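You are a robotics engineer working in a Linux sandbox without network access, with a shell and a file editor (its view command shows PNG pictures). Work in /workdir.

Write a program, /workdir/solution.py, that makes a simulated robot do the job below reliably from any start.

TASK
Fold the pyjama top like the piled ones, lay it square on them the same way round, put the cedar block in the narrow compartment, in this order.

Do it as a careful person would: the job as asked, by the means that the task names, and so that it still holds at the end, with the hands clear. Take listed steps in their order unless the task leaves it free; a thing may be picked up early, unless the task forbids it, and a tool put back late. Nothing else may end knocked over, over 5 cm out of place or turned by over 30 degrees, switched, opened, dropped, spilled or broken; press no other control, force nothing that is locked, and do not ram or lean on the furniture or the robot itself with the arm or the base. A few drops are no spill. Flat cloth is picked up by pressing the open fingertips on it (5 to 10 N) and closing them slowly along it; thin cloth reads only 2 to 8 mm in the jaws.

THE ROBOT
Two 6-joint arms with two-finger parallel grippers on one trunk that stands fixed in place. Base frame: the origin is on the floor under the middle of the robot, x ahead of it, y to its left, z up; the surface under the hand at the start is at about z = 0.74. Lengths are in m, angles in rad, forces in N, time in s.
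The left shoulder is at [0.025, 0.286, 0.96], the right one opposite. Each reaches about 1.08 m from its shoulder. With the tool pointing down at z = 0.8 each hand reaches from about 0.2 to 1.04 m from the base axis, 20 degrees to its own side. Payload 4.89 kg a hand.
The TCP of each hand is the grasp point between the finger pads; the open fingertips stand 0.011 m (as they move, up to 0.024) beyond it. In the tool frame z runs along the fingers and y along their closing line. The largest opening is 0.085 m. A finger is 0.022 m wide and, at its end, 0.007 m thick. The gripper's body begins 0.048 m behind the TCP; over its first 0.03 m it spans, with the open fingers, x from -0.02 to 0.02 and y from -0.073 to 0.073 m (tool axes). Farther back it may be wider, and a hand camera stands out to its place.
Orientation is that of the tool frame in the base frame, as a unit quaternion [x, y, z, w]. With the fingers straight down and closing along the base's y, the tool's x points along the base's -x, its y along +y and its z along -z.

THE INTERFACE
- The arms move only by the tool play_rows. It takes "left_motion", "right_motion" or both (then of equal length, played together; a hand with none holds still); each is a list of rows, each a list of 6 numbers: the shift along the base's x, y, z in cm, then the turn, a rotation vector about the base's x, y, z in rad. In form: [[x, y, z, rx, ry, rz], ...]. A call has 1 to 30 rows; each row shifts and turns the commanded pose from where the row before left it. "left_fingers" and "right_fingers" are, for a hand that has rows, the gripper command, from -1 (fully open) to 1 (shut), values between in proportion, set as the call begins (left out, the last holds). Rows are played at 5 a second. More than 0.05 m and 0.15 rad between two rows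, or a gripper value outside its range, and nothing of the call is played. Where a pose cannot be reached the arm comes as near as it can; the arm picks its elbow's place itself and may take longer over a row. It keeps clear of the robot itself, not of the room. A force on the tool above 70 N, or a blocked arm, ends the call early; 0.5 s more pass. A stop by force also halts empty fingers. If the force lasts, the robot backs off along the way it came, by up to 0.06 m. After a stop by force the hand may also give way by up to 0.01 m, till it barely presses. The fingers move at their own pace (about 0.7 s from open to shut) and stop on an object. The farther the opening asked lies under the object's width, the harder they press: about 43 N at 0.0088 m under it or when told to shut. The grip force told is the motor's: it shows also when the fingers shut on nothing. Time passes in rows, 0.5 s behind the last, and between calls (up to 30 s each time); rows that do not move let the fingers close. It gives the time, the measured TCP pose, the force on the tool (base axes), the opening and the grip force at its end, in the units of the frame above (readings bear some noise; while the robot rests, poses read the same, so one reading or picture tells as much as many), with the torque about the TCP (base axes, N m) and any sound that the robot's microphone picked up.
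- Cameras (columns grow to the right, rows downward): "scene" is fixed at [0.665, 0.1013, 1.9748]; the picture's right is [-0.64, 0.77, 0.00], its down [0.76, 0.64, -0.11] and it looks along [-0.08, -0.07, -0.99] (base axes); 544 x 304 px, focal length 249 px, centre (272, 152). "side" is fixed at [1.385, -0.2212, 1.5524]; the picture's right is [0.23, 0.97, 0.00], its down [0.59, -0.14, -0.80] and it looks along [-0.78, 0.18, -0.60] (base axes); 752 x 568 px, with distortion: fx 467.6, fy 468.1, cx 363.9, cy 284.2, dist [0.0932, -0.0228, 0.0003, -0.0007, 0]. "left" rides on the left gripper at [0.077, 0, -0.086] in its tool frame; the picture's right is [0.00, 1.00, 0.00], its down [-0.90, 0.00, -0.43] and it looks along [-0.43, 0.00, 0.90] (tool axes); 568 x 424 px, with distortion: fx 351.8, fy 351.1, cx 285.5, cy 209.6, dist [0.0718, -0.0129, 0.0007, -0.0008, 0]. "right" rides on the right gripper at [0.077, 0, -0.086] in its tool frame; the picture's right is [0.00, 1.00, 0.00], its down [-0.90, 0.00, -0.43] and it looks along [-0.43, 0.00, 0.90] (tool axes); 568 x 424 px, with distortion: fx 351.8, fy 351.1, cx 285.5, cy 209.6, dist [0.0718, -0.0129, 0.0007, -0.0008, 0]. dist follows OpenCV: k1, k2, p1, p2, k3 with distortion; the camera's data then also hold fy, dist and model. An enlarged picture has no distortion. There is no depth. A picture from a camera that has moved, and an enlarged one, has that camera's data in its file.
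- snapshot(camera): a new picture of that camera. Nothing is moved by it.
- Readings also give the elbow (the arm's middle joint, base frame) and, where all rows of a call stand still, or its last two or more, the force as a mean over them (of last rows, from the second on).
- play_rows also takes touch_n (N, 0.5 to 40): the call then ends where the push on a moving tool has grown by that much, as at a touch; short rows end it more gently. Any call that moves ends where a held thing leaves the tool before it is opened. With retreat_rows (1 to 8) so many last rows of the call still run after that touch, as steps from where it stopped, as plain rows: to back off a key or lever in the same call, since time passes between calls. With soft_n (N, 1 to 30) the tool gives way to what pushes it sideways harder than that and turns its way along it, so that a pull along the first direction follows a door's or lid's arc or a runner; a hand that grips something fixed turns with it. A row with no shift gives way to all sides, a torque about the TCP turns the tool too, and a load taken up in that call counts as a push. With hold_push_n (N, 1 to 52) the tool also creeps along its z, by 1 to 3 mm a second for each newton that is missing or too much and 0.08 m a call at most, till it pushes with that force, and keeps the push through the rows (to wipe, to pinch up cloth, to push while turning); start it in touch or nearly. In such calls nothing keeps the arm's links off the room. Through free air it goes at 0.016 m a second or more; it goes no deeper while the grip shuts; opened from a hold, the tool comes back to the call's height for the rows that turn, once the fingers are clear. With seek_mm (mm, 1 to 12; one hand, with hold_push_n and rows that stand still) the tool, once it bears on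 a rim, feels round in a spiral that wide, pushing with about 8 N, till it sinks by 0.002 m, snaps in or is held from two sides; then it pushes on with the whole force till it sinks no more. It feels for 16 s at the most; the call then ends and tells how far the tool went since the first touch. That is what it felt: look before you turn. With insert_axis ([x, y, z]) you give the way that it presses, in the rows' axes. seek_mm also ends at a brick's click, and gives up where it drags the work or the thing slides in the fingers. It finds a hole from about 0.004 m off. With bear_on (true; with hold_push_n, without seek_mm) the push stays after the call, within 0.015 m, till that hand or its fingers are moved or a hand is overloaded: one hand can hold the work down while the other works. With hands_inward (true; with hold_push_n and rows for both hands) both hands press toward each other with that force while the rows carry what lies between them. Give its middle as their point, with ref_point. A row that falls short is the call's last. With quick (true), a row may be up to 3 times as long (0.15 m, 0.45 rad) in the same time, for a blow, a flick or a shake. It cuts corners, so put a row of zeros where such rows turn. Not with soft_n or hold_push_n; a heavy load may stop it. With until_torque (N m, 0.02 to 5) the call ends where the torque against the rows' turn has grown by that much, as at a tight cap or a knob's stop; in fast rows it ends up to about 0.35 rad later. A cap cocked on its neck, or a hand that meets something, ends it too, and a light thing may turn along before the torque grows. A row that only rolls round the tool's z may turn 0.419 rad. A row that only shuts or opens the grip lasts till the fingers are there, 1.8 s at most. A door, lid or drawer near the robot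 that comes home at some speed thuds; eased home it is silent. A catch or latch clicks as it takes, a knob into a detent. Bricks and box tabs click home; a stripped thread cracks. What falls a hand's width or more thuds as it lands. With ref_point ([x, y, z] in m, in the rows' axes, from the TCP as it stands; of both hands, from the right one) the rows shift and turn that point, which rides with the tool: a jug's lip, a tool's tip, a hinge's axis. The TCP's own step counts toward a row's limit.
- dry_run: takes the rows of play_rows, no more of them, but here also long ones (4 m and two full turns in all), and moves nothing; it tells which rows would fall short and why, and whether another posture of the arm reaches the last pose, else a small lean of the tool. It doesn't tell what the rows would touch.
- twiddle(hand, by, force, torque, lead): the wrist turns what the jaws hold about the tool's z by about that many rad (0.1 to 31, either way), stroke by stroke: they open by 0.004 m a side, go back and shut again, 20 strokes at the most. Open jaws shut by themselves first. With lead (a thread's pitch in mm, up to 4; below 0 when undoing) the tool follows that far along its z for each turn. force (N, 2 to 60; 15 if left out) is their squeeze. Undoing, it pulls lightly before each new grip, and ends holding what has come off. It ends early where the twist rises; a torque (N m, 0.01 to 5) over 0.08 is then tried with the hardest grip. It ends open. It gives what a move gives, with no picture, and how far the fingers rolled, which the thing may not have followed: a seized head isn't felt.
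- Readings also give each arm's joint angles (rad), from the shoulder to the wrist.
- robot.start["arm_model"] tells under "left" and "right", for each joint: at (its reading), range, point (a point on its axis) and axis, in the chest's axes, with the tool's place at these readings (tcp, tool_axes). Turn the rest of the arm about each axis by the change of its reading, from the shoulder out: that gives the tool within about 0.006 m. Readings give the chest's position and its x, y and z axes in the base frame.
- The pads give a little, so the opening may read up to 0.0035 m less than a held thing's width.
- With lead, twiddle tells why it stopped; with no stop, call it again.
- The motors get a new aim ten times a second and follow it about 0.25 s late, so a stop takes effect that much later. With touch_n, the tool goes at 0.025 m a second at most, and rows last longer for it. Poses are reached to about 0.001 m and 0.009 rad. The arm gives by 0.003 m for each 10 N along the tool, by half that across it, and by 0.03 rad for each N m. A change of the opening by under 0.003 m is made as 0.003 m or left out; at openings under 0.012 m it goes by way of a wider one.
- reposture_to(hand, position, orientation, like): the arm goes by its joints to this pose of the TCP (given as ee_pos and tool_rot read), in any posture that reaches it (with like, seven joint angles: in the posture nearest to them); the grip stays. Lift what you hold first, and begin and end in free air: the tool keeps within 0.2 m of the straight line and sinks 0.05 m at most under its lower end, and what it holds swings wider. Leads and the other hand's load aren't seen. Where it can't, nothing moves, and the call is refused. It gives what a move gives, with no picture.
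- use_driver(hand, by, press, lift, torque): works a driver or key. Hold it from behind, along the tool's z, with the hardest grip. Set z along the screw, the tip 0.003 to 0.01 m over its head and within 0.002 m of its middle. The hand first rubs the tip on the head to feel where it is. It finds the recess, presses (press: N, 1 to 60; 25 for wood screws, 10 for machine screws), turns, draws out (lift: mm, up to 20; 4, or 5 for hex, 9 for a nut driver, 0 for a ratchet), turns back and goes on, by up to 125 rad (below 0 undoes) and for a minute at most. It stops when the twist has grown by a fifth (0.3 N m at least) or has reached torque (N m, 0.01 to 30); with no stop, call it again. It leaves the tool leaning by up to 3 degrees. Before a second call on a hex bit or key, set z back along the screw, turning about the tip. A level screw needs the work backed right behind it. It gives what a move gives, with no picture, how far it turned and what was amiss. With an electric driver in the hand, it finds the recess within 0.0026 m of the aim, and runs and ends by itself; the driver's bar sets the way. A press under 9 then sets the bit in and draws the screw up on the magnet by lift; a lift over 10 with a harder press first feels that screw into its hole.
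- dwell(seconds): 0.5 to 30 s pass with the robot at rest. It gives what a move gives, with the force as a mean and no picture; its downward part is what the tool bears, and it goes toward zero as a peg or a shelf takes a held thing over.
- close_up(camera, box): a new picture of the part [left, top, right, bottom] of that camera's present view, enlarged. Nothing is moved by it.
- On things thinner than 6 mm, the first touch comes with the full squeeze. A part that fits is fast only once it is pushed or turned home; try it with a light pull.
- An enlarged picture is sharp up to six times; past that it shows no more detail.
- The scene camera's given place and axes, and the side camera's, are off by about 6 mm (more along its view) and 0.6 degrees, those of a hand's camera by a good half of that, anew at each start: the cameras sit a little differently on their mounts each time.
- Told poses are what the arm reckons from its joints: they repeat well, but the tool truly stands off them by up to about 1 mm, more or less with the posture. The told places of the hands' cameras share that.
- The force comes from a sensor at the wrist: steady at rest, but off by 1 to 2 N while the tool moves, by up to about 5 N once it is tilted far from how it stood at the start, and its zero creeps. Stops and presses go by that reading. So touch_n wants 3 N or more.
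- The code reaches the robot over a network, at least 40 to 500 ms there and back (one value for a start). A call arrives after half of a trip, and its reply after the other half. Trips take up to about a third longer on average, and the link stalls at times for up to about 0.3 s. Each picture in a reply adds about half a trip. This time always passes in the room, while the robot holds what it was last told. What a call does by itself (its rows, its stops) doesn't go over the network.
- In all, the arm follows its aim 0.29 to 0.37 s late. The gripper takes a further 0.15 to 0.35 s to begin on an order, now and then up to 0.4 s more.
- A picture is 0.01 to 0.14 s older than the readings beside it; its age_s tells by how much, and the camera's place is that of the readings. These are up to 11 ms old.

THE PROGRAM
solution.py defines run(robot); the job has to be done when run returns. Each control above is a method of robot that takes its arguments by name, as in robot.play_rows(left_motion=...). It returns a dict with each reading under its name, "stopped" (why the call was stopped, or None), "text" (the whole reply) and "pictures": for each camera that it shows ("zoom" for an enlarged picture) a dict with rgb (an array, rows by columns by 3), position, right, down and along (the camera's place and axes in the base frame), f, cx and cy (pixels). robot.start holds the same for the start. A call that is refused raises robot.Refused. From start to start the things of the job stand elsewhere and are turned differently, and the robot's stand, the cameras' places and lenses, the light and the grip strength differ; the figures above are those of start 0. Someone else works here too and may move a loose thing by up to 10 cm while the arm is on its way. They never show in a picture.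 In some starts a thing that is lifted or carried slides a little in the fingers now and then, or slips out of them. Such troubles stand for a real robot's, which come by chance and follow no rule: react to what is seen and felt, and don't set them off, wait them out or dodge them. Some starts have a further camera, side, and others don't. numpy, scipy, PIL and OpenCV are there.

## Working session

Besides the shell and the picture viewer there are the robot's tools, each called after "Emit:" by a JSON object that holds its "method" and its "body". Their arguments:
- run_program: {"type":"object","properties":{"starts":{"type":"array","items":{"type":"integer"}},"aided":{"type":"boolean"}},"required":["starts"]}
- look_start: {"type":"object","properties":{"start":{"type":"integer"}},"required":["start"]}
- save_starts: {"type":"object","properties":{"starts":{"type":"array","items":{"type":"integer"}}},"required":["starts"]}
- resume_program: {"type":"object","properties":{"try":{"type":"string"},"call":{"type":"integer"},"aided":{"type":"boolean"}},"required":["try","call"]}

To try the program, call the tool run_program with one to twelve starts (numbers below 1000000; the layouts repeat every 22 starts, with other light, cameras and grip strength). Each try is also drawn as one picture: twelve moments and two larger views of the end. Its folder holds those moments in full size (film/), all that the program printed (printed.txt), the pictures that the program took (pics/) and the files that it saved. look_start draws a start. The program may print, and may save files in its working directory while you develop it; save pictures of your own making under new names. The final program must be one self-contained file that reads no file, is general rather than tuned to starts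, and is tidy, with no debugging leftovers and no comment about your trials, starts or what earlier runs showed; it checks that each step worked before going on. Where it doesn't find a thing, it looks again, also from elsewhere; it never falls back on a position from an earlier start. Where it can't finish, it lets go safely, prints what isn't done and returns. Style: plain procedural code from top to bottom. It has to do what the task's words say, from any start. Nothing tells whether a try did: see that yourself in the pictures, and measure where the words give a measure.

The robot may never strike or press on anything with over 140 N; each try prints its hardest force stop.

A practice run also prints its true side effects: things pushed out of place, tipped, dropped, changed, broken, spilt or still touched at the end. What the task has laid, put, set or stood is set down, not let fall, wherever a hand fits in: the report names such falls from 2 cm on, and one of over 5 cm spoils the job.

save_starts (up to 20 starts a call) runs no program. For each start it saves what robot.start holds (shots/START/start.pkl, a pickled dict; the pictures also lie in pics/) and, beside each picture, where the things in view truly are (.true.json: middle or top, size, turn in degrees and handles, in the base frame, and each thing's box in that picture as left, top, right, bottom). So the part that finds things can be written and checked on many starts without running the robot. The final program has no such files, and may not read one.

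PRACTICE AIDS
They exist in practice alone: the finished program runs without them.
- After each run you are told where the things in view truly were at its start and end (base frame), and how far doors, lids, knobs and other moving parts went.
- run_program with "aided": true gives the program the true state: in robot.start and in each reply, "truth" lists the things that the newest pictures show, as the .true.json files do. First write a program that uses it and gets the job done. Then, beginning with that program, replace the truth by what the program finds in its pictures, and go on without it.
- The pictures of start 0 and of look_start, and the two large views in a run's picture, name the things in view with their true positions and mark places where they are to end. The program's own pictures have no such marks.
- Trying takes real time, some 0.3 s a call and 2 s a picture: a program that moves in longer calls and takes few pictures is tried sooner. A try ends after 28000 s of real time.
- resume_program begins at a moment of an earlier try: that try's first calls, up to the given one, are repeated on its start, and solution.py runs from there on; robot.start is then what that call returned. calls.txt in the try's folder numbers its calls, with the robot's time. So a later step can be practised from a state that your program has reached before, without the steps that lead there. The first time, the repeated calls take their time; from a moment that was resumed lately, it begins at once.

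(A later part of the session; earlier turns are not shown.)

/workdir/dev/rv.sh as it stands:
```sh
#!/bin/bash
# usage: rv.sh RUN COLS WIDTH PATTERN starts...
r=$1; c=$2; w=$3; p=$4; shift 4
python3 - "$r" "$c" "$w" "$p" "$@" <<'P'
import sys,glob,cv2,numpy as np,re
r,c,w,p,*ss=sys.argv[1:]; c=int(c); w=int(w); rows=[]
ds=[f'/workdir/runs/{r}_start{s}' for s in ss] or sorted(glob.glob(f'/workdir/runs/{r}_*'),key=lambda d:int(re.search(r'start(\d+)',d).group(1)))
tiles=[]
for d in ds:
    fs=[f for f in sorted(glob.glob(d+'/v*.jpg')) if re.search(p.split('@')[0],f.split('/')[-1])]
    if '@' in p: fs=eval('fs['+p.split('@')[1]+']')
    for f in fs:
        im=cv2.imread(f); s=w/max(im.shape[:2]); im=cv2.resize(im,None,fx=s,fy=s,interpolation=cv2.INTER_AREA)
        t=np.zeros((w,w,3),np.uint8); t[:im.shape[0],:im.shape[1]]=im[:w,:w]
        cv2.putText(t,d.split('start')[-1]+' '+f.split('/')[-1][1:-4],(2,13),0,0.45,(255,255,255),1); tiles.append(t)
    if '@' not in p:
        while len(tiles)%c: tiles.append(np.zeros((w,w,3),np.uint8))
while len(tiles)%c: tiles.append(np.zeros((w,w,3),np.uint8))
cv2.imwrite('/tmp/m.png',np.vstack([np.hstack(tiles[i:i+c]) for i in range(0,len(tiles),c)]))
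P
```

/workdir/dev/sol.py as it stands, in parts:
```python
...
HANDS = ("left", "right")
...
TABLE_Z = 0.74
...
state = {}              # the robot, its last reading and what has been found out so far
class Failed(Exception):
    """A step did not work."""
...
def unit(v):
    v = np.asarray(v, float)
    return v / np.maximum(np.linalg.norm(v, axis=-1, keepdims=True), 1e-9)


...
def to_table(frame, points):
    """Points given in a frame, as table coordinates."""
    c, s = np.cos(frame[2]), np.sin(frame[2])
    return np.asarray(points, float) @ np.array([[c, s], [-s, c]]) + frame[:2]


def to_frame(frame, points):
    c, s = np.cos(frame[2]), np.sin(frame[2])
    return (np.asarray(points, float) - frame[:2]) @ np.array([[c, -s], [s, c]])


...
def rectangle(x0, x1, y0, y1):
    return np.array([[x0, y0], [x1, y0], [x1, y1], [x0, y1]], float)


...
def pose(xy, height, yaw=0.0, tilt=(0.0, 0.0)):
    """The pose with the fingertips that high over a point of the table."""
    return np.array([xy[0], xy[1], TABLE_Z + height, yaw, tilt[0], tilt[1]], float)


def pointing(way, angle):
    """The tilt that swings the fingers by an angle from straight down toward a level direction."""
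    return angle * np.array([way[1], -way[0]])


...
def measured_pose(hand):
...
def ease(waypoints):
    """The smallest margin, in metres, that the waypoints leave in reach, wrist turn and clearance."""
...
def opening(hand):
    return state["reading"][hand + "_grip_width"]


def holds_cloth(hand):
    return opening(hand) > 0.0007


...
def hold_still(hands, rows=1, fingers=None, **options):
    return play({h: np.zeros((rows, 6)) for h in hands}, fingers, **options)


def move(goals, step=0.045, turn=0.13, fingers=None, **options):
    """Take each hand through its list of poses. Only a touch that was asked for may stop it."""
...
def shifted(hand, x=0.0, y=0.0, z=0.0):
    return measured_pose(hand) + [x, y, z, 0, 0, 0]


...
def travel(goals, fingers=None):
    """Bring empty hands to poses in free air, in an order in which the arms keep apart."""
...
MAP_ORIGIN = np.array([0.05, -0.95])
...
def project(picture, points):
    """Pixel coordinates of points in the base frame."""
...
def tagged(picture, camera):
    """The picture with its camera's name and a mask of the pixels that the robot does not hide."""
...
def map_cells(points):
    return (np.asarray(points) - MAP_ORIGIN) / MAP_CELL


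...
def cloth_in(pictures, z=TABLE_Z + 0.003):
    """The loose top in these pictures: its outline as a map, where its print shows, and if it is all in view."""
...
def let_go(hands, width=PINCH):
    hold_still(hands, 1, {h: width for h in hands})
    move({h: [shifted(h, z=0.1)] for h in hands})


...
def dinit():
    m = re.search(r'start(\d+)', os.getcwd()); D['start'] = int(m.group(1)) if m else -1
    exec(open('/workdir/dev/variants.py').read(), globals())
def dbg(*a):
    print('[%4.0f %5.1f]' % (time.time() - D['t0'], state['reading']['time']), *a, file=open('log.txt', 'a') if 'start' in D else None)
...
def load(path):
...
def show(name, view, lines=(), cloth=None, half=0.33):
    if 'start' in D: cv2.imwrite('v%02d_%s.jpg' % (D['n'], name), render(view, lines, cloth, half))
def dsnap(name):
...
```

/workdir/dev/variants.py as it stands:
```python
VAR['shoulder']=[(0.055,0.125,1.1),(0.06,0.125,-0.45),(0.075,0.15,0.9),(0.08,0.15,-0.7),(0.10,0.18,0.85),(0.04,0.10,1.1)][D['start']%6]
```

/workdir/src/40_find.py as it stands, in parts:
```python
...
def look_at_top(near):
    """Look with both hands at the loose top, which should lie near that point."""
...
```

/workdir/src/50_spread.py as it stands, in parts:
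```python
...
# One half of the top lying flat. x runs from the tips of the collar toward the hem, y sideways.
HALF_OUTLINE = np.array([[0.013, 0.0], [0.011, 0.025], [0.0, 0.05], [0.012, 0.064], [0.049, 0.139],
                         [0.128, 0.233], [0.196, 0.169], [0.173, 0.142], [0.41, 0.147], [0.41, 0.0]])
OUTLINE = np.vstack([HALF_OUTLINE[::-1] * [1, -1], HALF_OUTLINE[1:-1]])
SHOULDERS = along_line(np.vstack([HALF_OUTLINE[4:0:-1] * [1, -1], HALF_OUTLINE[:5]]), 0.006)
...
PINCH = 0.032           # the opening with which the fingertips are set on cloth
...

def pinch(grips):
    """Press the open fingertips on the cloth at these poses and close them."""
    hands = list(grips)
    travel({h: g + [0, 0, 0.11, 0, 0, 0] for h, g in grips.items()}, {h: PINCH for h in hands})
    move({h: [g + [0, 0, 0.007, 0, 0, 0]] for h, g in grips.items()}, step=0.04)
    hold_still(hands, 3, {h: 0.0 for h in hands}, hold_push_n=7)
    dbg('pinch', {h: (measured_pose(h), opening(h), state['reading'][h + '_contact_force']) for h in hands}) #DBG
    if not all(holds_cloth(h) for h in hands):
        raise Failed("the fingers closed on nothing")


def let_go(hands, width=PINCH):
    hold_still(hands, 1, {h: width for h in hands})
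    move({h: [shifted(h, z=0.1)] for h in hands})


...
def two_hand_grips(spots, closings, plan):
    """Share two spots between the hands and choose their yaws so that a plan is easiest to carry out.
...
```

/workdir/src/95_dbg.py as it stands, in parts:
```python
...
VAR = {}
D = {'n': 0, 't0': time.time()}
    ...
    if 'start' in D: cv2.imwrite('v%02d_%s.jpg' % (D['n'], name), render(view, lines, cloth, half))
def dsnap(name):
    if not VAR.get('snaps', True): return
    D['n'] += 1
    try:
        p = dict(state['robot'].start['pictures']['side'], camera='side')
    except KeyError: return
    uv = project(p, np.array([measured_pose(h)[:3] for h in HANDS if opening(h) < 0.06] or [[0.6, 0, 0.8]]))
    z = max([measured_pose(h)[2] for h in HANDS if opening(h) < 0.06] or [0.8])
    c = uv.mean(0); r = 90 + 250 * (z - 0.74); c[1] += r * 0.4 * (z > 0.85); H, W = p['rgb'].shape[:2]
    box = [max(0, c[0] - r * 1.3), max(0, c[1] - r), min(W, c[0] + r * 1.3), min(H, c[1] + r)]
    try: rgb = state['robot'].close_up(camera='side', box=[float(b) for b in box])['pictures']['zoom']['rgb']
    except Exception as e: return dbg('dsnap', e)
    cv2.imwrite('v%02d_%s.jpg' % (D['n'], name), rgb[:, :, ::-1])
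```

View /tmp/m.png

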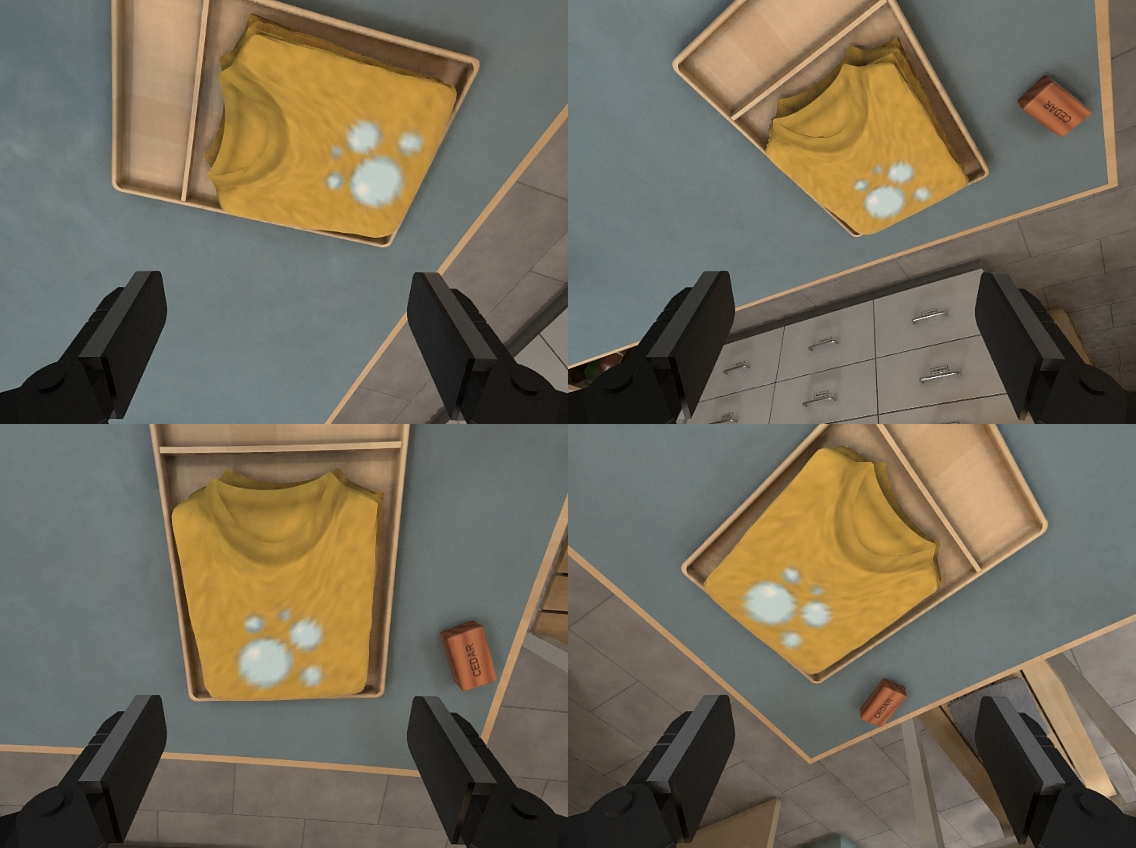

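```bash
cd /workdir; python3 - <<'P'
import json,glob
for t in json.load(open('shots/0/pics/000_side.true.json'))['things']: print(t)
P
tail -12 runs/006_start2/calls.txt; tail -40 runs/006_start5/calls.txt | tr '\n' ';'
```

```text
{'name': 'yellow pyjama top', 'centre': [0.598, -0.488, 0.775], 'corners': [[0.691, -0.556, 0.744], [0.584, -0.382, 0.748], [0.485, -0.434, 0.742], [0.551, -0.546, 0.749]], 'top_z': 0.864, 'own_corners': [[0.665, -0.516, 0.742], [0.611, -0.495, 0.741], [0.591, -0.39, 0.745], [0.635, -0.569, 0.741]], 'lies_open': 0.18, 'neck': [0.512, -0.435, 0.742], 'box': [115, 332, 219, 422]}
{'name': 'cedar block', 'centre': [0.757, 0.507, 0.751], 'size': [0.07, 0.038, 0.022], 'yaw': -177.0, 'tilt': 0, 'foot_top_z': [0.74, 0.762], 'box': [594, 338, 631, 368]}
{'name': 'narrow compartment', 'top': [0.61, 0.318, 0.746], 'size': [0.2, 0.064], 'yaw': 94.0}
{'name': 'folded pyjama top', 'centre': [0.778, 0.327, 0.777], 'size': [0.189, 0.229, 0.021], 'yaw': 95.0, 'tilt': 0, 'foot_top_z': [0.767, 0.788], 'box': [490, 328, 615, 414]}
{'name': 'linen tray', 'centre': [0.734, 0.327, 0.751], 'size': [0.22, 0.33, 0.022], 'yaw': 94.0, 'tilt': 0, 'foot_top_z': [0.74, 0.762], 'box': [459, 303, 629, 433]}
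{'name': 'folded pyjama top', 'centre': [0.764, 0.331, 0.756], 'size': [0.189, 0.229, 0.021], 'yaw': 93.0, 'tilt': 0, 'foot_top_z': [0.744, 0.768], 'box': [490, 348, 611, 416]}
75 158.0 s play_rows
76 159.5 s play_rows
77 165.8 s play_rows
78 169.7 s play_rows
79 172.1 s play_rows
80 172.4 s close_up
81 176.5 s play_rows
82 178.0 s play_rows
83 179.5 s play_rows
84 182.6 s play_rows
85 182.9 s snapshot
86 183.3 s snapshot
49 88.4 s play_rows;50 94.6 s play_rows;51 98.5 s play_rows;52 101.1 s play_rows;53 101.3 s close_up;54 104.7 s play_rows;55 106.3 s play_rows;56 107.8 s play_rows;57 111.6 s play_rows;58 111.8 s snapshot;59 112.1 s snapshot;60 117.0 s play_rows;61 118.4 s play_rows;62 120.8 s play_rows;63 122.9 s play_rows;64 124.3 s play_rows;65 128.6 s play_rows;66 128.8 s snapshot;67 129.1 s snapshot;68 132.5 s play_rows;69 134.0 s play_rows;70 136.0 s play_rows;71 137.7 s play_rows;72 139.1 s play_rows;73 142.1 s play_rows;74 142.3 s snapshot;75 142.6 s snapshot;76 147.5 s play_rows;77 149.0 s play_rows;78 151.0 s play_rows;79 152.6 s play_rows;80 154.1 s play_rows;81 158.3 s play_rows;82 158.6 s snapshot;83 158.9 s snapshot;84 163.9 s play_rows;85 165.3 s play_rows;86 167.4 s play_rows;87 169.2 s play_rows;88 170.7 s play_rows;
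```

```bash
cd /workdir; cat > dev/build.py <<'P'
import glob, sys
final = sys.argv[1:] == ['final']
text = ''.join(open(f).read() for f in sorted(glob.glob('/workdir/src/*.py')) if not (final and 'dbg' in f))
if final: text = ''.join(l for l in text.splitlines(True) if not l.rstrip().endswith('#DBG'))
else: open('/workdir/dev/sol.py', 'w').write(text)
if not final:
    for f in sys.argv[1:]: text += '\n' + open(f).read()
compile(text, 'solution.py', 'exec')
open('/workdir/solution.py', 'w').write(text)
P
cat >> src/95_dbg.py <<'P'
def resume(robot, path):
    state.clear(); state.update(robot=robot, reading=robot.start, mounts={}, table_tint={}); dinit()
    obj = load('/workdir/runs/' + path); state['reading'] = robot.dwell(seconds=0.5)
    return obj
def truth(name='yellow pyjama top'):
    t = state.get('truth') or []
    t = t['things'] if isinstance(t, dict) else t
    return [{k: v for k, v in x.items() if k not in ('box', 'name')} for x in t if x['name'] == name]
_snapshot = snapshot
def snapshot(camera):
    reply = state['robot'].snapshot(camera=camera); state['truth'] = reply.get('truth')
    return tagged(reply['pictures'][camera], camera)
def hs(tag, hands=HANDS):
    dbg(tag, *['%s z%.1f w%.1f F%s' % (h[0], 1000 * (measured_pose(h)[2] - TABLE_Z), 1000 * opening(h), state['reading'][h + '_contact_force']) for h in hands])
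P
python3 - <<'P'
import sys; sys.path.insert(0,'/workdir/dev')
from sol import *
pics=load('/workdir/runs/006_start2/d14_top.pkl'); c=cloth_in(pics)
cen=(map_cells((c['points'].min(0)+c['points'].max(0))/2)*2).astype(int)
def w(col,row): return MAP_ORIGIN+0.001*(cen+np.array([row,col])-330-0.5)
for n,p in dict(earL=(290,544),earR=(396,540),hemL=(202,123),hemR=(501,155),slL=(91,438),slR=(574,460)).items(): print(n,w(*p))
P
```

```text
earL [ 0.7895 -0.1725]
earR [ 0.7855 -0.0665]
hemL [ 0.3685 -0.2605]
hemR [0.4005 0.0385]
slL [ 0.6835 -0.3715]
slR [0.7055 0.1115]
```

```bash
cd /workdir; cat > dev/e_pinch.py <<'P'
def run(robot):
    resume(robot, '006_start2/d14_top.pkl')
    snapshot('left'); dbg(truth())
    def trial(x, ys, widths, yaws, force, steps, pre):
        dbg('--- trial', x, ys, widths, yaws, force, steps, pre)
        g = {h: pose((x, y), 0, yaw) for h, y, yaw in zip(HANDS, ys, yaws)}
        w = dict(zip(HANDS, widths))
        travel({h: p + [0, 0, 0.05, 0, 0, 0] for h, p in g.items()}, w)
        move({h: [p + [0, 0, 0.005, 0, 0, 0]] for h, p in g.items()}, step=0.04); hs('down')
        if pre:
            hold_still(HANDS, pre, hold_push_n=force); hs('pressed')
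        for s in steps:
            hold_still(HANDS, 3, {h: w[h] * s for h in HANDS}, hold_push_n=force); hs('closed %.2f' % s)
        try:
            move({h: [shifted(h, z=0.04)] for h in HANDS}); hs('lifted')
        except Failed as e: dbg(e)
        dsnap('lift')
        move({h: [p + [0, 0, 0.008, 0, 0, 0]] for h, p in g.items()})
        let_go(HANDS, 0.05)
    trial(0.43, (0.0, -0.22), (0.032, 0.05), (0, 0), 7, [0], 3)
    trial(0.53, (0.0, -0.225), (0.05, 0.032), (1.57, -1.57), 7, [0], 3)
    trial(0.755, (-0.02, -0.22), (0.032, 0.032), (0, 0), 7, [0], 3)
    trial(0.62, (0.0, -0.225), (0.022, 0.04), (0, 0), 9, [0.5, 0], 3)
    c = look_at_top(np.array([0.58, -0.12])); show('top', c['view'], [], c); dbg(truth())
P
python3 dev/build.py dev/e_pinch.py
```

```text
(no output)
```

Emit:
{"method": "resume_program", "body": {"try": "006_start2", "call": 86, "aided": true}}

```text
start 2: the program crashed; ended at 203 s after 10 calls; force stops 0; side effects: none; picture: runs/007_start2/film.png
truly, at the start (base frame, m): yellow pyjama top middle [0.629, -0.488, 0.775], its own corners (two of the hem, then the upper outer ends) [[0.7, -0.474, 0.742], [0.644, -0.487, 0.741], [0.57, -0.409, 0.745], [0.705, -0.535, 0.741]], the middle of its top edge [0.529, -0.49, 0.742], 18% lying open; cedar block middle [0.869, 0.548, 0.751], turned -152.0 degrees; narrow compartment top [0.649, 0.321, 0.746], turned 96.0 degrees; folded pyjama top middle [0.817, 0.337, 0.777], turned 98.0 degrees; linen tray middle [0.773, 0.335, 0.751], turned 96.0 degrees; folded pyjama top middle [0.804, 0.339, 0.756], turned 95.0 degrees
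truly, at the end (base frame, m): yellow pyjama top middle [0.595, -0.124, 0.745], its own corners (two of the hem, then the upper outer ends) [[0.368, -0.25, 0.745], [0.398, 0.015, 0.745], [0.703, 0.098, 0.741], [0.688, -0.362, 0.741]], the middle of its top edge [0.77, -0.119, 0.742], 86% lying open; cedar block middle [0.869, 0.548, 0.751], turned -152.0 degrees; narrow compartment top [0.649, 0.321, 0.746], turned 96.0 degrees
Traceback (most recent call last):
  File "solution.py", line 991, in run
    trial(0.53, (0.0, -0.225), (0.05, 0.032), (1.57, -1.57), 7, [0], 3)
    ~~~~~^^^^^^^^^^^^^^^^^^^^^^^^^^^^^^^^^^^^^^^^^^^^^^^^^^^^^^^^^^^^^^
  File "solution.py", line 978, in trial
    travel({h: p + [0, 0, 0.05, 0, 0, 0] for h, p in g.items()}, w)
    ~~~~~~^^^^^^^^^^^^^^^^^^^^^^^^^^^^^^^^^^^^^^^^^^^^^^^^^^^^^^^^^
  File "solution.py", line 284, in travel
    move({h: [leg[h] for leg in best] for h in moving}, fingers=fingers)
    ~~~~^^^^^^^^^^^^^^^^^^^^^^^^^^^^^^^^^^^^^^^^^^^^^^^^^^^^^^^^^^^^^^^^
  File "solution.py", line 237, in move
    raise Failed("the arms would meet")
<run_path>.Failed: the arms would meet
```

```bash
cd /workdir; cat runs/007_start2/log.txt; cat runs/007_start2/calls.txt | tail -12; ls runs/007_start2
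```

```text
[ 638 184.8] [{'centre': [0.599, -0.123, 0.745], 'corners': [[0.718, 0.094, 0.752], [0.402, 0.037, 0.746], [0.37, -0.262, 0.754], [0.688, -0.362, 0.741]], 'top_z': 0.767, 'own_corners': [[0.37, -0.262, 0.754], [0.402, 0.025, 0.745], [0.703, 0.099, 0.741], [0.688, -0.362, 0.741]], 'lies_open': 0.89, 'neck': [0.77, -0.118, 0.742]}]
[ 638 184.8] --- trial 0.43 (0.0, -0.22) (0.032, 0.05) (0, 0) 7 [0] 3
[ 644 189.3] down l z4.8 w32.0 F[0.2, 0.3, 0.4] r z4.1 w50.4 F[-0.5, -1.0, 0.8]
[ 651 190.9] pressed l z-0.5 w32.0 F[0.2, 0.8, 5.1] r z-0.7 w50.4 F[-0.7, -0.6, 0.5]
[ 689 197.2] closed 0.00 l z0.5 w3.6 F[-0.4, -2.1, 7.1] r z0.5 w4.0 F[0.1, 1.1, 8.6]
[ 699 198.3] lifted l z37.7 w3.2 F[0.1, -1.6, 0.0] r z38.0 w4.0 F[-0.3, 0.9, 0.4]
[ 724 202.9] --- trial 0.53 (0.0, -0.225) (0.05, 0.032) (1.57, -1.57) 7 [0] 3
85 182.9 s snapshot
86 183.3 s snapshot
87 184.8 s dwell
88 185.1 s snapshot
89 188.0 s play_rows
90 189.3 s play_rows
91 190.9 s play_rows
92 197.2 s play_rows
93 198.3 s play_rows
94 199.5 s play_rows
95 201.4 s play_rows
96 202.9 s play_rows
calls.txt
film
film.png
log.txt
pics
printed.txt
solution.py
```

```bash
cd /workdir; sed -i 's/(1.57, -1.57), 7/(-1.57, 1.57), 7/; s/trial(0.43, (0.0, -0.22), (0.032, 0.05), (0, 0), 7, \[0\], 3)/trial(0.43, (0.0, -0.22), (0.02, 0.025), (0, 0), 6, [0], 2)/' dev/e_pinch.py; python3 dev/build.py dev/e_pinch.py
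```

```text
(no output)
```

Emit:
{"method": "resume_program", "body": {"try": "006_start2", "call": 86, "aided": true}}

```text
start 2: the program ran to its end; ended at 263 s after 38 calls; force stops 0; side effects: none; picture: runs/008_start2/film.png
truly, at the start (base frame, m): yellow pyjama top middle [0.629, -0.488, 0.775], its own corners (two of the hem, then the upper outer ends) [[0.7, -0.474, 0.742], [0.644, -0.487, 0.741], [0.57, -0.409, 0.745], [0.705, -0.535, 0.741]], the middle of its top edge [0.529, -0.49, 0.742], 18% lying open; cedar block middle [0.869, 0.548, 0.751], turned -152.0 degrees; narrow compartment top [0.649, 0.321, 0.746], turned 96.0 degrees; folded pyjama top middle [0.817, 0.337, 0.777], turned 98.0 degrees; linen tray middle [0.773, 0.335, 0.751], turned 96.0 degrees; folded pyjama top middle [0.804, 0.339, 0.756], turned 95.0 degrees
truly, at the end (base frame, m): yellow pyjama top middle [0.6, -0.122, 0.746], its own corners (two of the hem, then the upper outer ends) [[0.382, -0.248, 0.752], [0.432, 0.031, 0.745], [0.712, 0.097, 0.745], [0.669, -0.352, 0.741]], the middle of its top edge [0.772, -0.125, 0.742], 83% lying open; cedar block middle [0.869, 0.548, 0.751], turned -152.0 degrees; narrow compartment top [0.649, 0.321, 0.746], turned 96.0 degrees
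```

```bash
cd /workdir; cat runs/008_start2/log.txt; dev/rv.sh 008 3 400 '.'
```

```text
[   2 184.8] [{'centre': [0.599, -0.123, 0.745], 'corners': [[0.718, 0.094, 0.752], [0.402, 0.037, 0.746], [0.37, -0.262, 0.754], [0.688, -0.362, 0.741]], 'top_z': 0.767, 'own_corners': [[0.37, -0.262, 0.754], [0.402, 0.025, 0.745], [0.703, 0.099, 0.741], [0.688, -0.362, 0.741]], 'lies_open': 0.89, 'neck': [0.77, -0.118, 0.742]}]
[   2 184.8] --- trial 0.43 (0.0, -0.22) (0.02, 0.025) (0, 0) 6 [0] 2
[   7 189.4] down l z4.8 w20.4 F[0.4, 0.0, 0.2] r z4.2 w24.8 F[0.3, 0.6, 0.0]
[  13 190.8] pressed l z1.2 w20.4 F[0.8, 0.5, 1.0] r z0.8 w24.8 F[-0.3, -0.7, 1.4]
[  53 197.1] closed 0.00 l z0.3 w2.8 F[1.2, -0.4, 5.5] r z0.3 w2.8 F[-1.4, -1.0, 6.4]
[  63 198.2] lifted l z38.1 w2.8 F[0.5, -0.3, 0.1] r z39.0 w2.8 F[-0.3, 0.2, 0.1]
[  95 202.8] --- trial 0.53 (0.0, -0.225) (0.05, 0.032) (-1.57, 1.57) 7 [0] 3
[ 100 207.7] down l z5.4 w50.0 F[0.5, 0.4, 0.3] r z5.1 w32.0 F[0.1, -0.1, 0.8]
[ 109 209.2] pressed l z-2.1 w50.0 F[0.5, -0.1, 1.0] r z-0.3 w32.0 F[-1.0, -0.8, 4.1]
[ 155 215.6] closed 0.00 l z0.2 w3.6 F[-0.3, 1.8, 7.6] r z0.5 w4.8 F[-0.9, -0.1, 7.1]
[ 170 216.8] lifted l z37.7 w3.6 F[0.4, 0.4, -0.7] r z37.2 w4.8 F[-0.8, -0.4, 0.0]
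[ 196 221.7] --- trial 0.755 (-0.02, -0.22) (0.032, 0.032) (0, 0) 7 [0] 3
[ 201 226.7] down l z4.7 w32.0 F[0.2, 0.3, 0.8] r z4.7 w32.4 F[-0.6, -0.5, 0.2]
[ 209 228.2] pressed l z-0.6 w32.0 F[0.2, 0.2, 5.4] r z-0.9 w32.4 F[-0.7, -1.2, 5.9]
[ 245 234.5] closed 0.00 l z0.2 w4.8 F[1.5, -2.1, 5.8] r z0.2 w4.8 F[0.1, 3.5, 6.1]
[ 251 235.6] lifted l z36.4 w4.4 F[0.3, -1.8, -0.1] r z36.0 w4.4 F[0.0, 1.9, 0.2]
[ 264 240.0] --- trial 0.62 (0.0, -0.225) (0.022, 0.04) (0, 0) 9 [0.5, 0] 3
[ 268 243.1] down l z4.9 w21.6 F[0.6, 0.1, 0.1] r z4.7 w40.0 F[-0.1, -0.5, 0.9]
[ 275 244.6] pressed l z-0.1 w22.0 F[-1.9, 1.6, 13.0] r z-1.3 w40.0 F[-1.8, -0.5, 7.4]
[ 290 247.2] closed 0.50 l z0.3 w11.2 F[1.0, -0.8, 8.4] r z0.2 w19.6 F[-0.2, -1.1, 9.6]
[ 327 253.5] closed 0.00 l z0.1 w3.2 F[1.1, -1.0, 8.4] r z0.2 w4.4 F[-0.3, 1.1, 8.6]
[ 333 254.6] lifted l z35.8 w2.4 F[0.3, -0.8, 0.2] r z35.8 w4.0 F[0.1, 0.8, 0.1]
[ 363 262.0] [{'centre': [0.6, -0.122, 0.746], 'corners': [[0.712, 0.097, 0.745], [0.432, 0.042, 0.742], [0.382, -0.248, 0.752], [0.669, -0.352, 0.741]], 'top_z': 0.77, 'own_corners': [[0.382, -0.248, 0.752], [0.432, 0.031, 0.745], [0.712, 0.097, 0.745], [0.669, -0.352, 0.741]], 'lies_open': 0.83, 'neck': [0.772, -0.125, 0.742]}]
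```

View /tmp/m.png

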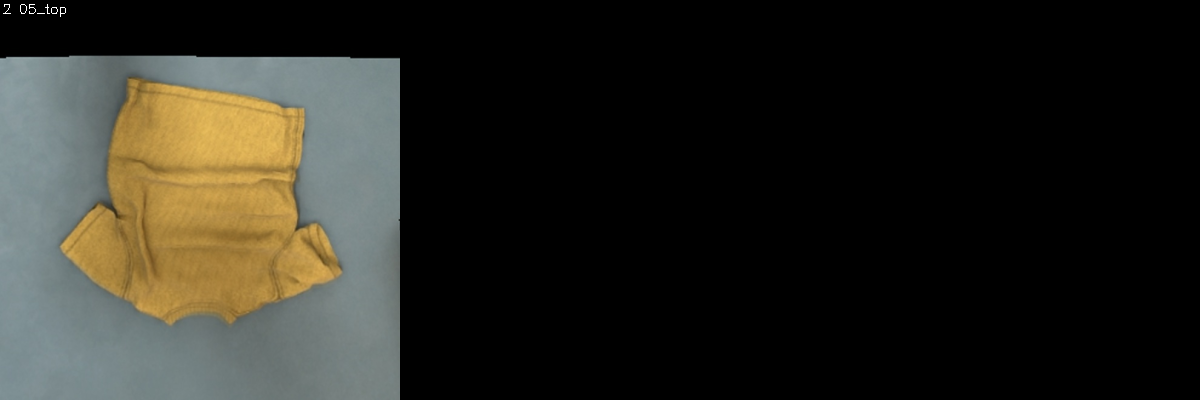

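```bash
cd /workdir; python3 - <<'P'
import re
s=open('src/95_dbg.py').read()
a=s.index('def dsnap'); b=s.index('def resume')
s=s[:a]+'''def dsnap(name, at=None, r=None):
    if not VAR.get('snaps', True): return
    D['n'] += 1
    if 'side' not in D:
        try: D['side'] = dict(state['robot'].snapshot(camera='side')['pictures']['side'], camera='side')
        except Exception: D['side'] = None
    p = D['side']
    if p is None: return
    pts = [measured_pose(h)[:3] for h in HANDS if opening(h) < 0.06] or [[0.6, 0, 0.8]]
    if at is not None: pts = [at]
    uv = project(p, np.array(pts)); z = max(q[2] for q in pts)
    c = uv.mean(0); r = r or 90 + 250 * (z - 0.74); c[1] += r * 0.4 * (z > 0.9); H, W = p['rgb'].shape[:2]
    box = [max(0, c[0] - r * 1.3), max(0, c[1] - r), min(W, c[0] + r * 1.3), min(H, c[1] + r)]
    try: rgb = state['robot'].close_up(camera='side', box=[float(b) for b in box])['pictures']['zoom']['rgb']
    except Exception as e: return dbg('dsnap', e)
    cv2.imwrite('v%02d_%s.jpg' % (D['n'], name), rgb[:, :, ::-1])
'''+s[b:]
open('src/95_dbg.py','w').write(s)
s=open('src/50_spread.py').read()
a=s.index('HALF_OUTLINE = '); b=s.index('OUTLINE = np.vstack')
s=s[:a]+'''HALF_OUTLINE = np.array([[0.018, 0.0], [0.014, 0.028], [0.0, 0.053], [0.012, 0.066], [0.042, 0.14],
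                         [0.108, 0.248], [0.19, 0.195], [0.168, 0.158], [0.42, 0.155], [0.42, 0.0]])
'''+s[b:]
a=s.index('def pinch('); b=s.index('def let_go')
s=s[:a]+'''def pinch(grips, width=PINCH):
    """Press the open fingertips on the cloth at these poses and close them."""
    hands = list(grips)
    travel({h: g + [0, 0, 0.11, 0, 0, 0] for h, g in grips.items()}, {h: width for h in hands})
    move({h: [g + [0, 0, 0.004, 0, 0, 0]] for h, g in grips.items()}, step=0.04)
    hold_still(hands, 3, hold_push_n=7)
    hs('pressed', hands) #DBG
    hold_still(hands, 3, {h: 0.0 for h in hands}, hold_push_n=7)
    hs('pinched', hands) #DBG
    if not all(holds_cloth(h) for h in hands):
        raise Failed("the fingers closed on nothing")


'''+s[b:]
open('src/50_spread.py','w').write(s)
P
cat > dev/e_fold.py <<'P'
def fold_over(spots, closings, goals, lean, rise=0.6, land=0.012, width=0.024):
    def plan(grips, order):
        further = {}
        for hand, k in order.items():
            way = goals[k] - spots[k]; reach = np.linalg.norm(way) / 2
            further[hand] = np.array([pose(spots[k] + way * (1 - np.cos(a)) / 2, rise * reach * np.sin(a) + land * a / np.pi + 0.008 * np.sin(a),
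                                           grips[hand][3], pointing(-unit(way), lean * a / np.pi)) for a in np.linspace(0, np.pi, 7)[1:]])
        return further, 0.0
    grips, further = two_hand_grips(spots, closings, plan)
    dbg('grips', grips, ease({h: np.vstack([grips[h], further[h]]) for h in HANDS}))
    pinch(grips, width)
    move({h: further[h][:3] for h in HANDS}, step=0.025); dsnap('mid', r=80)
    move({h: further[h][3:] for h in HANDS}, step=0.025); dsnap('end', r=80); hs('landed')
    hold_still(HANDS, 1, {h: 0.02 for h in HANDS})
    move({h: [shifted(h, *(0.02 * unit(goals[0] - spots[0])), 0.02), shifted(h, *(0.03 * unit(goals[0] - spots[0])), 0.1)] for h in HANDS})

def run(robot):
    pics = resume(robot, '006_start2/d14_top.pkl')
    frame = np.array([0.7875, -0.1195, np.pi - 0.02])
    def mirror(p, s):
        q = to_frame(frame, p); q[:, 1] = 2 * s * 0.094 - q[:, 1]
        return to_table(frame, q)
    def look():
        c = look_at_top(np.array([0.58, -0.12])); show('top', c['view'], [to_table(frame, rectangle(0, 0.42, -0.094, 0.094))], c, 0.27); dbg(truth())
    spots = np.array([[0.648, -0.332], [0.395, -0.247]])
    fold_over(spots, [frame[2] + 2.1, frame[2] + np.pi / 2], mirror(spots, 1), 0.6)
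    look()
    spots = np.array([[0.675, 0.075], [0.42, 0.021]])
    fold_over(spots, [frame[2] + 0.5, frame[2]], mirror(spots, -1), 0.6)
    look()
P
python3 dev/build.py dev/e_fold.py
```

```text
(no output)
```

Emit:
{"method": "resume_program", "body": {"try": "006_start2", "call": 86, "aided": true}}

```text
start 2: the program ran to its end; ended at 238 s after 28 calls; force stops 0; side effects: none; picture: runs/009_start2/film.png
truly, at the start (base frame, m): yellow pyjama top middle [0.629, -0.488, 0.775], its own corners (two of the hem, then the upper outer ends) [[0.7, -0.474, 0.742], [0.644, -0.487, 0.741], [0.57, -0.409, 0.745], [0.705, -0.535, 0.741]], the middle of its top edge [0.529, -0.49, 0.742], 18% lying open; cedar block middle [0.869, 0.548, 0.751], turned -152.0 degrees; narrow compartment top [0.649, 0.321, 0.746], turned 96.0 degrees; folded pyjama top middle [0.817, 0.337, 0.777], turned 98.0 degrees; linen tray middle [0.773, 0.335, 0.751], turned 96.0 degrees; folded pyjama top middle [0.804, 0.339, 0.756], turned 95.0 degrees
truly, at the end (base frame, m): yellow pyjama top middle [0.595, -0.126, 0.751], its own corners (two of the hem, then the upper outer ends) [[0.371, -0.151, 0.755], [0.402, -0.058, 0.756], [0.698, -0.122, 0.794], [0.64, -0.131, 0.761]], the middle of its top edge [0.772, -0.123, 0.742], 42% lying open; cedar block middle [0.869, 0.548, 0.751], turned -152.0 degrees; narrow compartment top [0.649, 0.321, 0.746], turned 96.0 degrees
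```

```bash
cd /workdir; cat runs/009_start2/log.txt | cut -c1-250; dev/rv.sh 009 3 480 '.'
```

```text
[   1 184.8] grips {'left': array([ 0.395, -0.247,  0.74 , -0.02 ,  0.   ,  0.   ]), 'right': array([ 0.648 , -0.332 ,  0.74  ,  0.5092,  0.    ,  0.    ])} 0.038039935685909326
[  15 191.1] pressed l z-0.3 w24.4 F[-0.2, 1.0, 8.6] r z0.1 w24.0 F[-1.8, -0.5, 7.4]
[  52 197.4] pinched l z0.3 w6.8 F[0.3, 1.1, 7.2] r z0.3 w2.0 F[0.1, 1.1, 7.2]
[  88 203.3] landed l z12.1 w2.8 F[0.7, 0.1, 0.7] r z12.5 w2.0 F[-1.3, 0.0, 0.7]
[ 124 213.5] [{'centre': [0.597, -0.093, 0.748], 'corners': [[0.767, -0.206, 0.745], [0.702, 0.109, 0.753], [0.399, 0.032, 0.745], [0.375, -0.199, 0.753]], 'top_z': 0.777, 'own_corners': [[0.372, -0.15, 0.755], [0.399, 0.021, 0.745], [0.704, 0.098, 0
[ 124 213.5] grips {'left': array([ 0.675 ,  0.075 ,  0.74  , -1.0908,  0.    ,  0.    ]), 'right': array([0.42  , 0.021 , 0.74  , 1.5508, 0.    , 0.    ])} 0.05216361706209402
[ 145 221.2] pressed l z-0.2 w24.4 F[-1.3, 0.8, 7.3] r z0.1 w24.0 F[-0.2, 0.1, 8.3]
[ 173 223.9] pinched l z0.0 w2.8 F[-0.7, 0.6, 8.3] r z0.3 w3.2 F[-0.7, -0.5, 7.5]
[ 227 229.0] landed l z13.3 w2.8 F[-0.7, 0.8, 5.2] r z12.8 w2.8 F[-0.3, -0.1, 2.8]
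[ 281 237.5] [{'centre': [0.595, -0.126, 0.751], 'corners': [[0.788, -0.072, 0.742], [0.39, -0.058, 0.744], [0.374, -0.199, 0.753], [0.765, -0.21, 0.745]], 'top_z': 0.803, 'own_corners': [[0.371, -0.151, 0.755], [0.402, -0.058, 0.756], [0.698, -0.122
```

View /tmp/m.png

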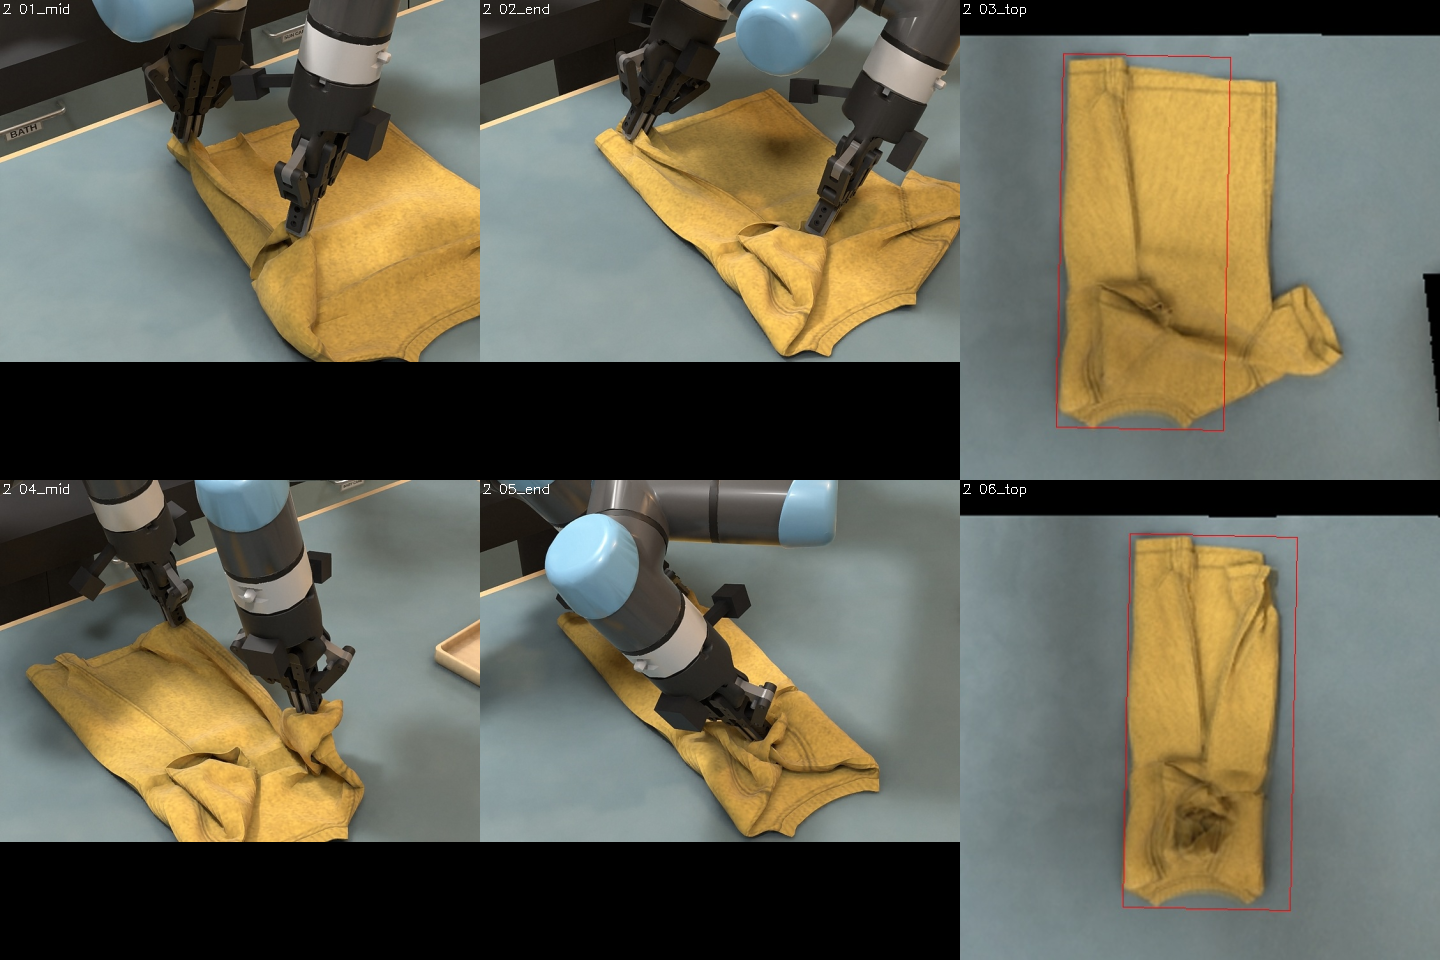

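```bash
cd /workdir; cat > dev/e_fold.py <<'P'
def fold_over(spots, closings, goals, lean, rise=0.6, land=0.012, width=0.024, turns=(0, 0)):
    def plan(grips, order):
        further = {}
        for hand, k in order.items():
            way = goals[k] - spots[k]; reach = np.linalg.norm(way) / 2
            further[hand] = np.array([pose(spots[k] + way * (1 - np.cos(a)) / 2, rise * reach * np.sin(a) + land * a / np.pi + 0.008 * np.sin(a),
                                           grips[hand][3] + turns[k] * (1 - np.cos(a)) / 2, pointing(-unit(way), lean * a / np.pi)) for a in np.linspace(0, np.pi, 7)[1:]])
        return further, 0.0
    grips, further = two_hand_grips(spots, closings, plan)
    dbg('grips', grips, ease({h: np.vstack([grips[h], further[h]]) for h in HANDS}))
    pinch(grips, width)
    move({h: further[h][:3] for h in HANDS}, step=0.025); dsnap('mid', r=80)
    move({h: further[h][3:] for h in HANDS}, step=0.025); dsnap('end', r=80); hs('landed')
    hold_still(HANDS, 1, {h: 0.02 for h in HANDS})
    move({h: [shifted(h, *(0.02 * unit(goals[0] - spots[0])), 0.02), shifted(h, *(0.03 * unit(goals[0] - spots[0])), 0.1)] for h in HANDS})

def run(robot):
    pics = resume(robot, '006_start2/d14_top.pkl')
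    frame = np.array([0.7875, -0.1195, np.pi - 0.02])
    def mirror(p, s):
        q = to_frame(frame, p); q[:, 1] = 2 * s * 0.097 - q[:, 1]
        return to_table(frame, q)
    def look(near=(0.58, -0.12)):
        c = look_at_top(np.array(near)); show('top', c['view'], [to_table(frame, rectangle(0, 0.42, -0.094, 0.094))], c, 0.27); dbg(truth())
        return c
    spots = np.array([[0.678, -0.358], [0.392, -0.25]])
    fold_over(spots, [frame[2] + np.pi / 2] * 2, mirror(spots, 1), 0.6)
    look()
    spots = np.array([[0.697, 0.108], [0.415, 0.03]])
    fold_over(spots, [frame[2] + np.pi / 2] * 2, mirror(spots, -1), 0.6, land=0.016)
    c = look()
    q = to_frame(frame, c['points'])
    spots = []
    for s in (1, -1):
        e = q[q[:, 0] > 0.3]; y = s * np.percentile(s * e[:, 1], 99) - s * 0.016
        x = q[np.abs(q[:, 1] - y) < 0.006][:, 0].max() - 0.01
        spots.append([x, y])
    spots = np.array(spots); goals = spots.copy(); goals[:, 0] = 0.04 + 0.41 - spots[:, 0]; dbg(spots, goals)
    fold_over(to_table(frame, spots), [frame[2]] * 2, to_table(frame, goals), 0.5, land=0.025)
    c = look()
    dsnap('packet', at=np.r_[c['centre'], 0.76], r=60)
P
python3 dev/build.py dev/e_fold.py
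```

```text
(no output)
```

Emit:
{"method": "resume_program", "body": {"try": "006_start2", "call": 86, "aided": true}}

```text
start 2: the program crashed; ended at 198 s after 5 calls; force stops 0; side effects: pyjama top is still touched; picture: runs/010_start2/film.png
truly, at the start (base frame, m): yellow pyjama top middle [0.629, -0.488, 0.775], its own corners (two of the hem, then the upper outer ends) [[0.7, -0.474, 0.742], [0.644, -0.487, 0.741], [0.57, -0.409, 0.745], [0.705, -0.535, 0.741]], the middle of its top edge [0.529, -0.49, 0.742], 18% lying open; cedar block middle [0.869, 0.548, 0.751], turned -152.0 degrees; narrow compartment top [0.649, 0.321, 0.746], turned 96.0 degrees; folded pyjama top middle [0.817, 0.337, 0.777], turned 98.0 degrees; linen tray middle [0.773, 0.335, 0.751], turned 96.0 degrees; folded pyjama top middle [0.804, 0.339, 0.756], turned 95.0 degrees
truly, at the end (base frame, m): yellow pyjama top middle [0.597, -0.129, 0.745], its own corners (two of the hem, then the upper outer ends) [[0.367, -0.256, 0.749], [0.399, 0.02, 0.745], [0.705, 0.095, 0.742], [0.689, -0.373, 0.741]], the middle of its top edge [0.771, -0.125, 0.742], 89% lying open; cedar block middle [0.869, 0.548, 0.751], turned -152.0 degrees; narrow compartment top [0.649, 0.321, 0.746], turned 96.0 degrees
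Traceback (most recent call last):
  File "solution.py", line 1002, in run
    fold_over(spots, [frame[2] + np.pi / 2] * 2, mirror(spots, 1), 0.6)
    ~~~~~~~~~^^^^^^^^^^^^^^^^^^^^^^^^^^^^^^^^^^^^^^^^^^^^^^^^^^^^^^^^^^
  File "solution.py", line 986, in fold_over
    pinch(grips, width)
    ~~~~~^^^^^^^^^^^^^^
  File "solution.py", line 702, in pinch
    raise Failed("the fingers closed on nothing")
<run_path>.Failed: the fingers closed on nothing
```

```bash
cd /workdir; cat runs/010_start2/log.txt | sed 's/.corners.: [^t]*top_z/top_z/' | cut -c1-200; dev/rv.sh 010 3 450 '.'
```

```text
[   3 184.8] grips {'left': array([ 0.678, -0.358,  0.74 , -0.02 ,  0.   ,  0.   ]), 'right': array([ 0.392, -0.25 ,  0.74 , -0.02 ,  0.   ,  0.   ])} 0.04895728004473396
[  26 193.2] pressed l z6.3 w24.0 F[-0.6, 1.5, 6.8] r z0.1 w23.6 F[-0.9, -1.3, 5.5]
[  59 197.5] pinched l z2.8 w0.0 F[-0.3, 1.5, 6.8] r z0.3 w2.8 F[-0.1, 1.0, 6.2]Traceback (most recent call last):
  File "<stdin>", line 15, in <module>
    return _nx.concatenate(arrs, 0, dtype=dtype, casting=casting)
           ~~~~~~~~~~~~~~~^^^^^^^^^^^^^^^^^^^^^^^^^^^^^^^^^^^^^^^
ValueError: need at least one array to concatenate
```

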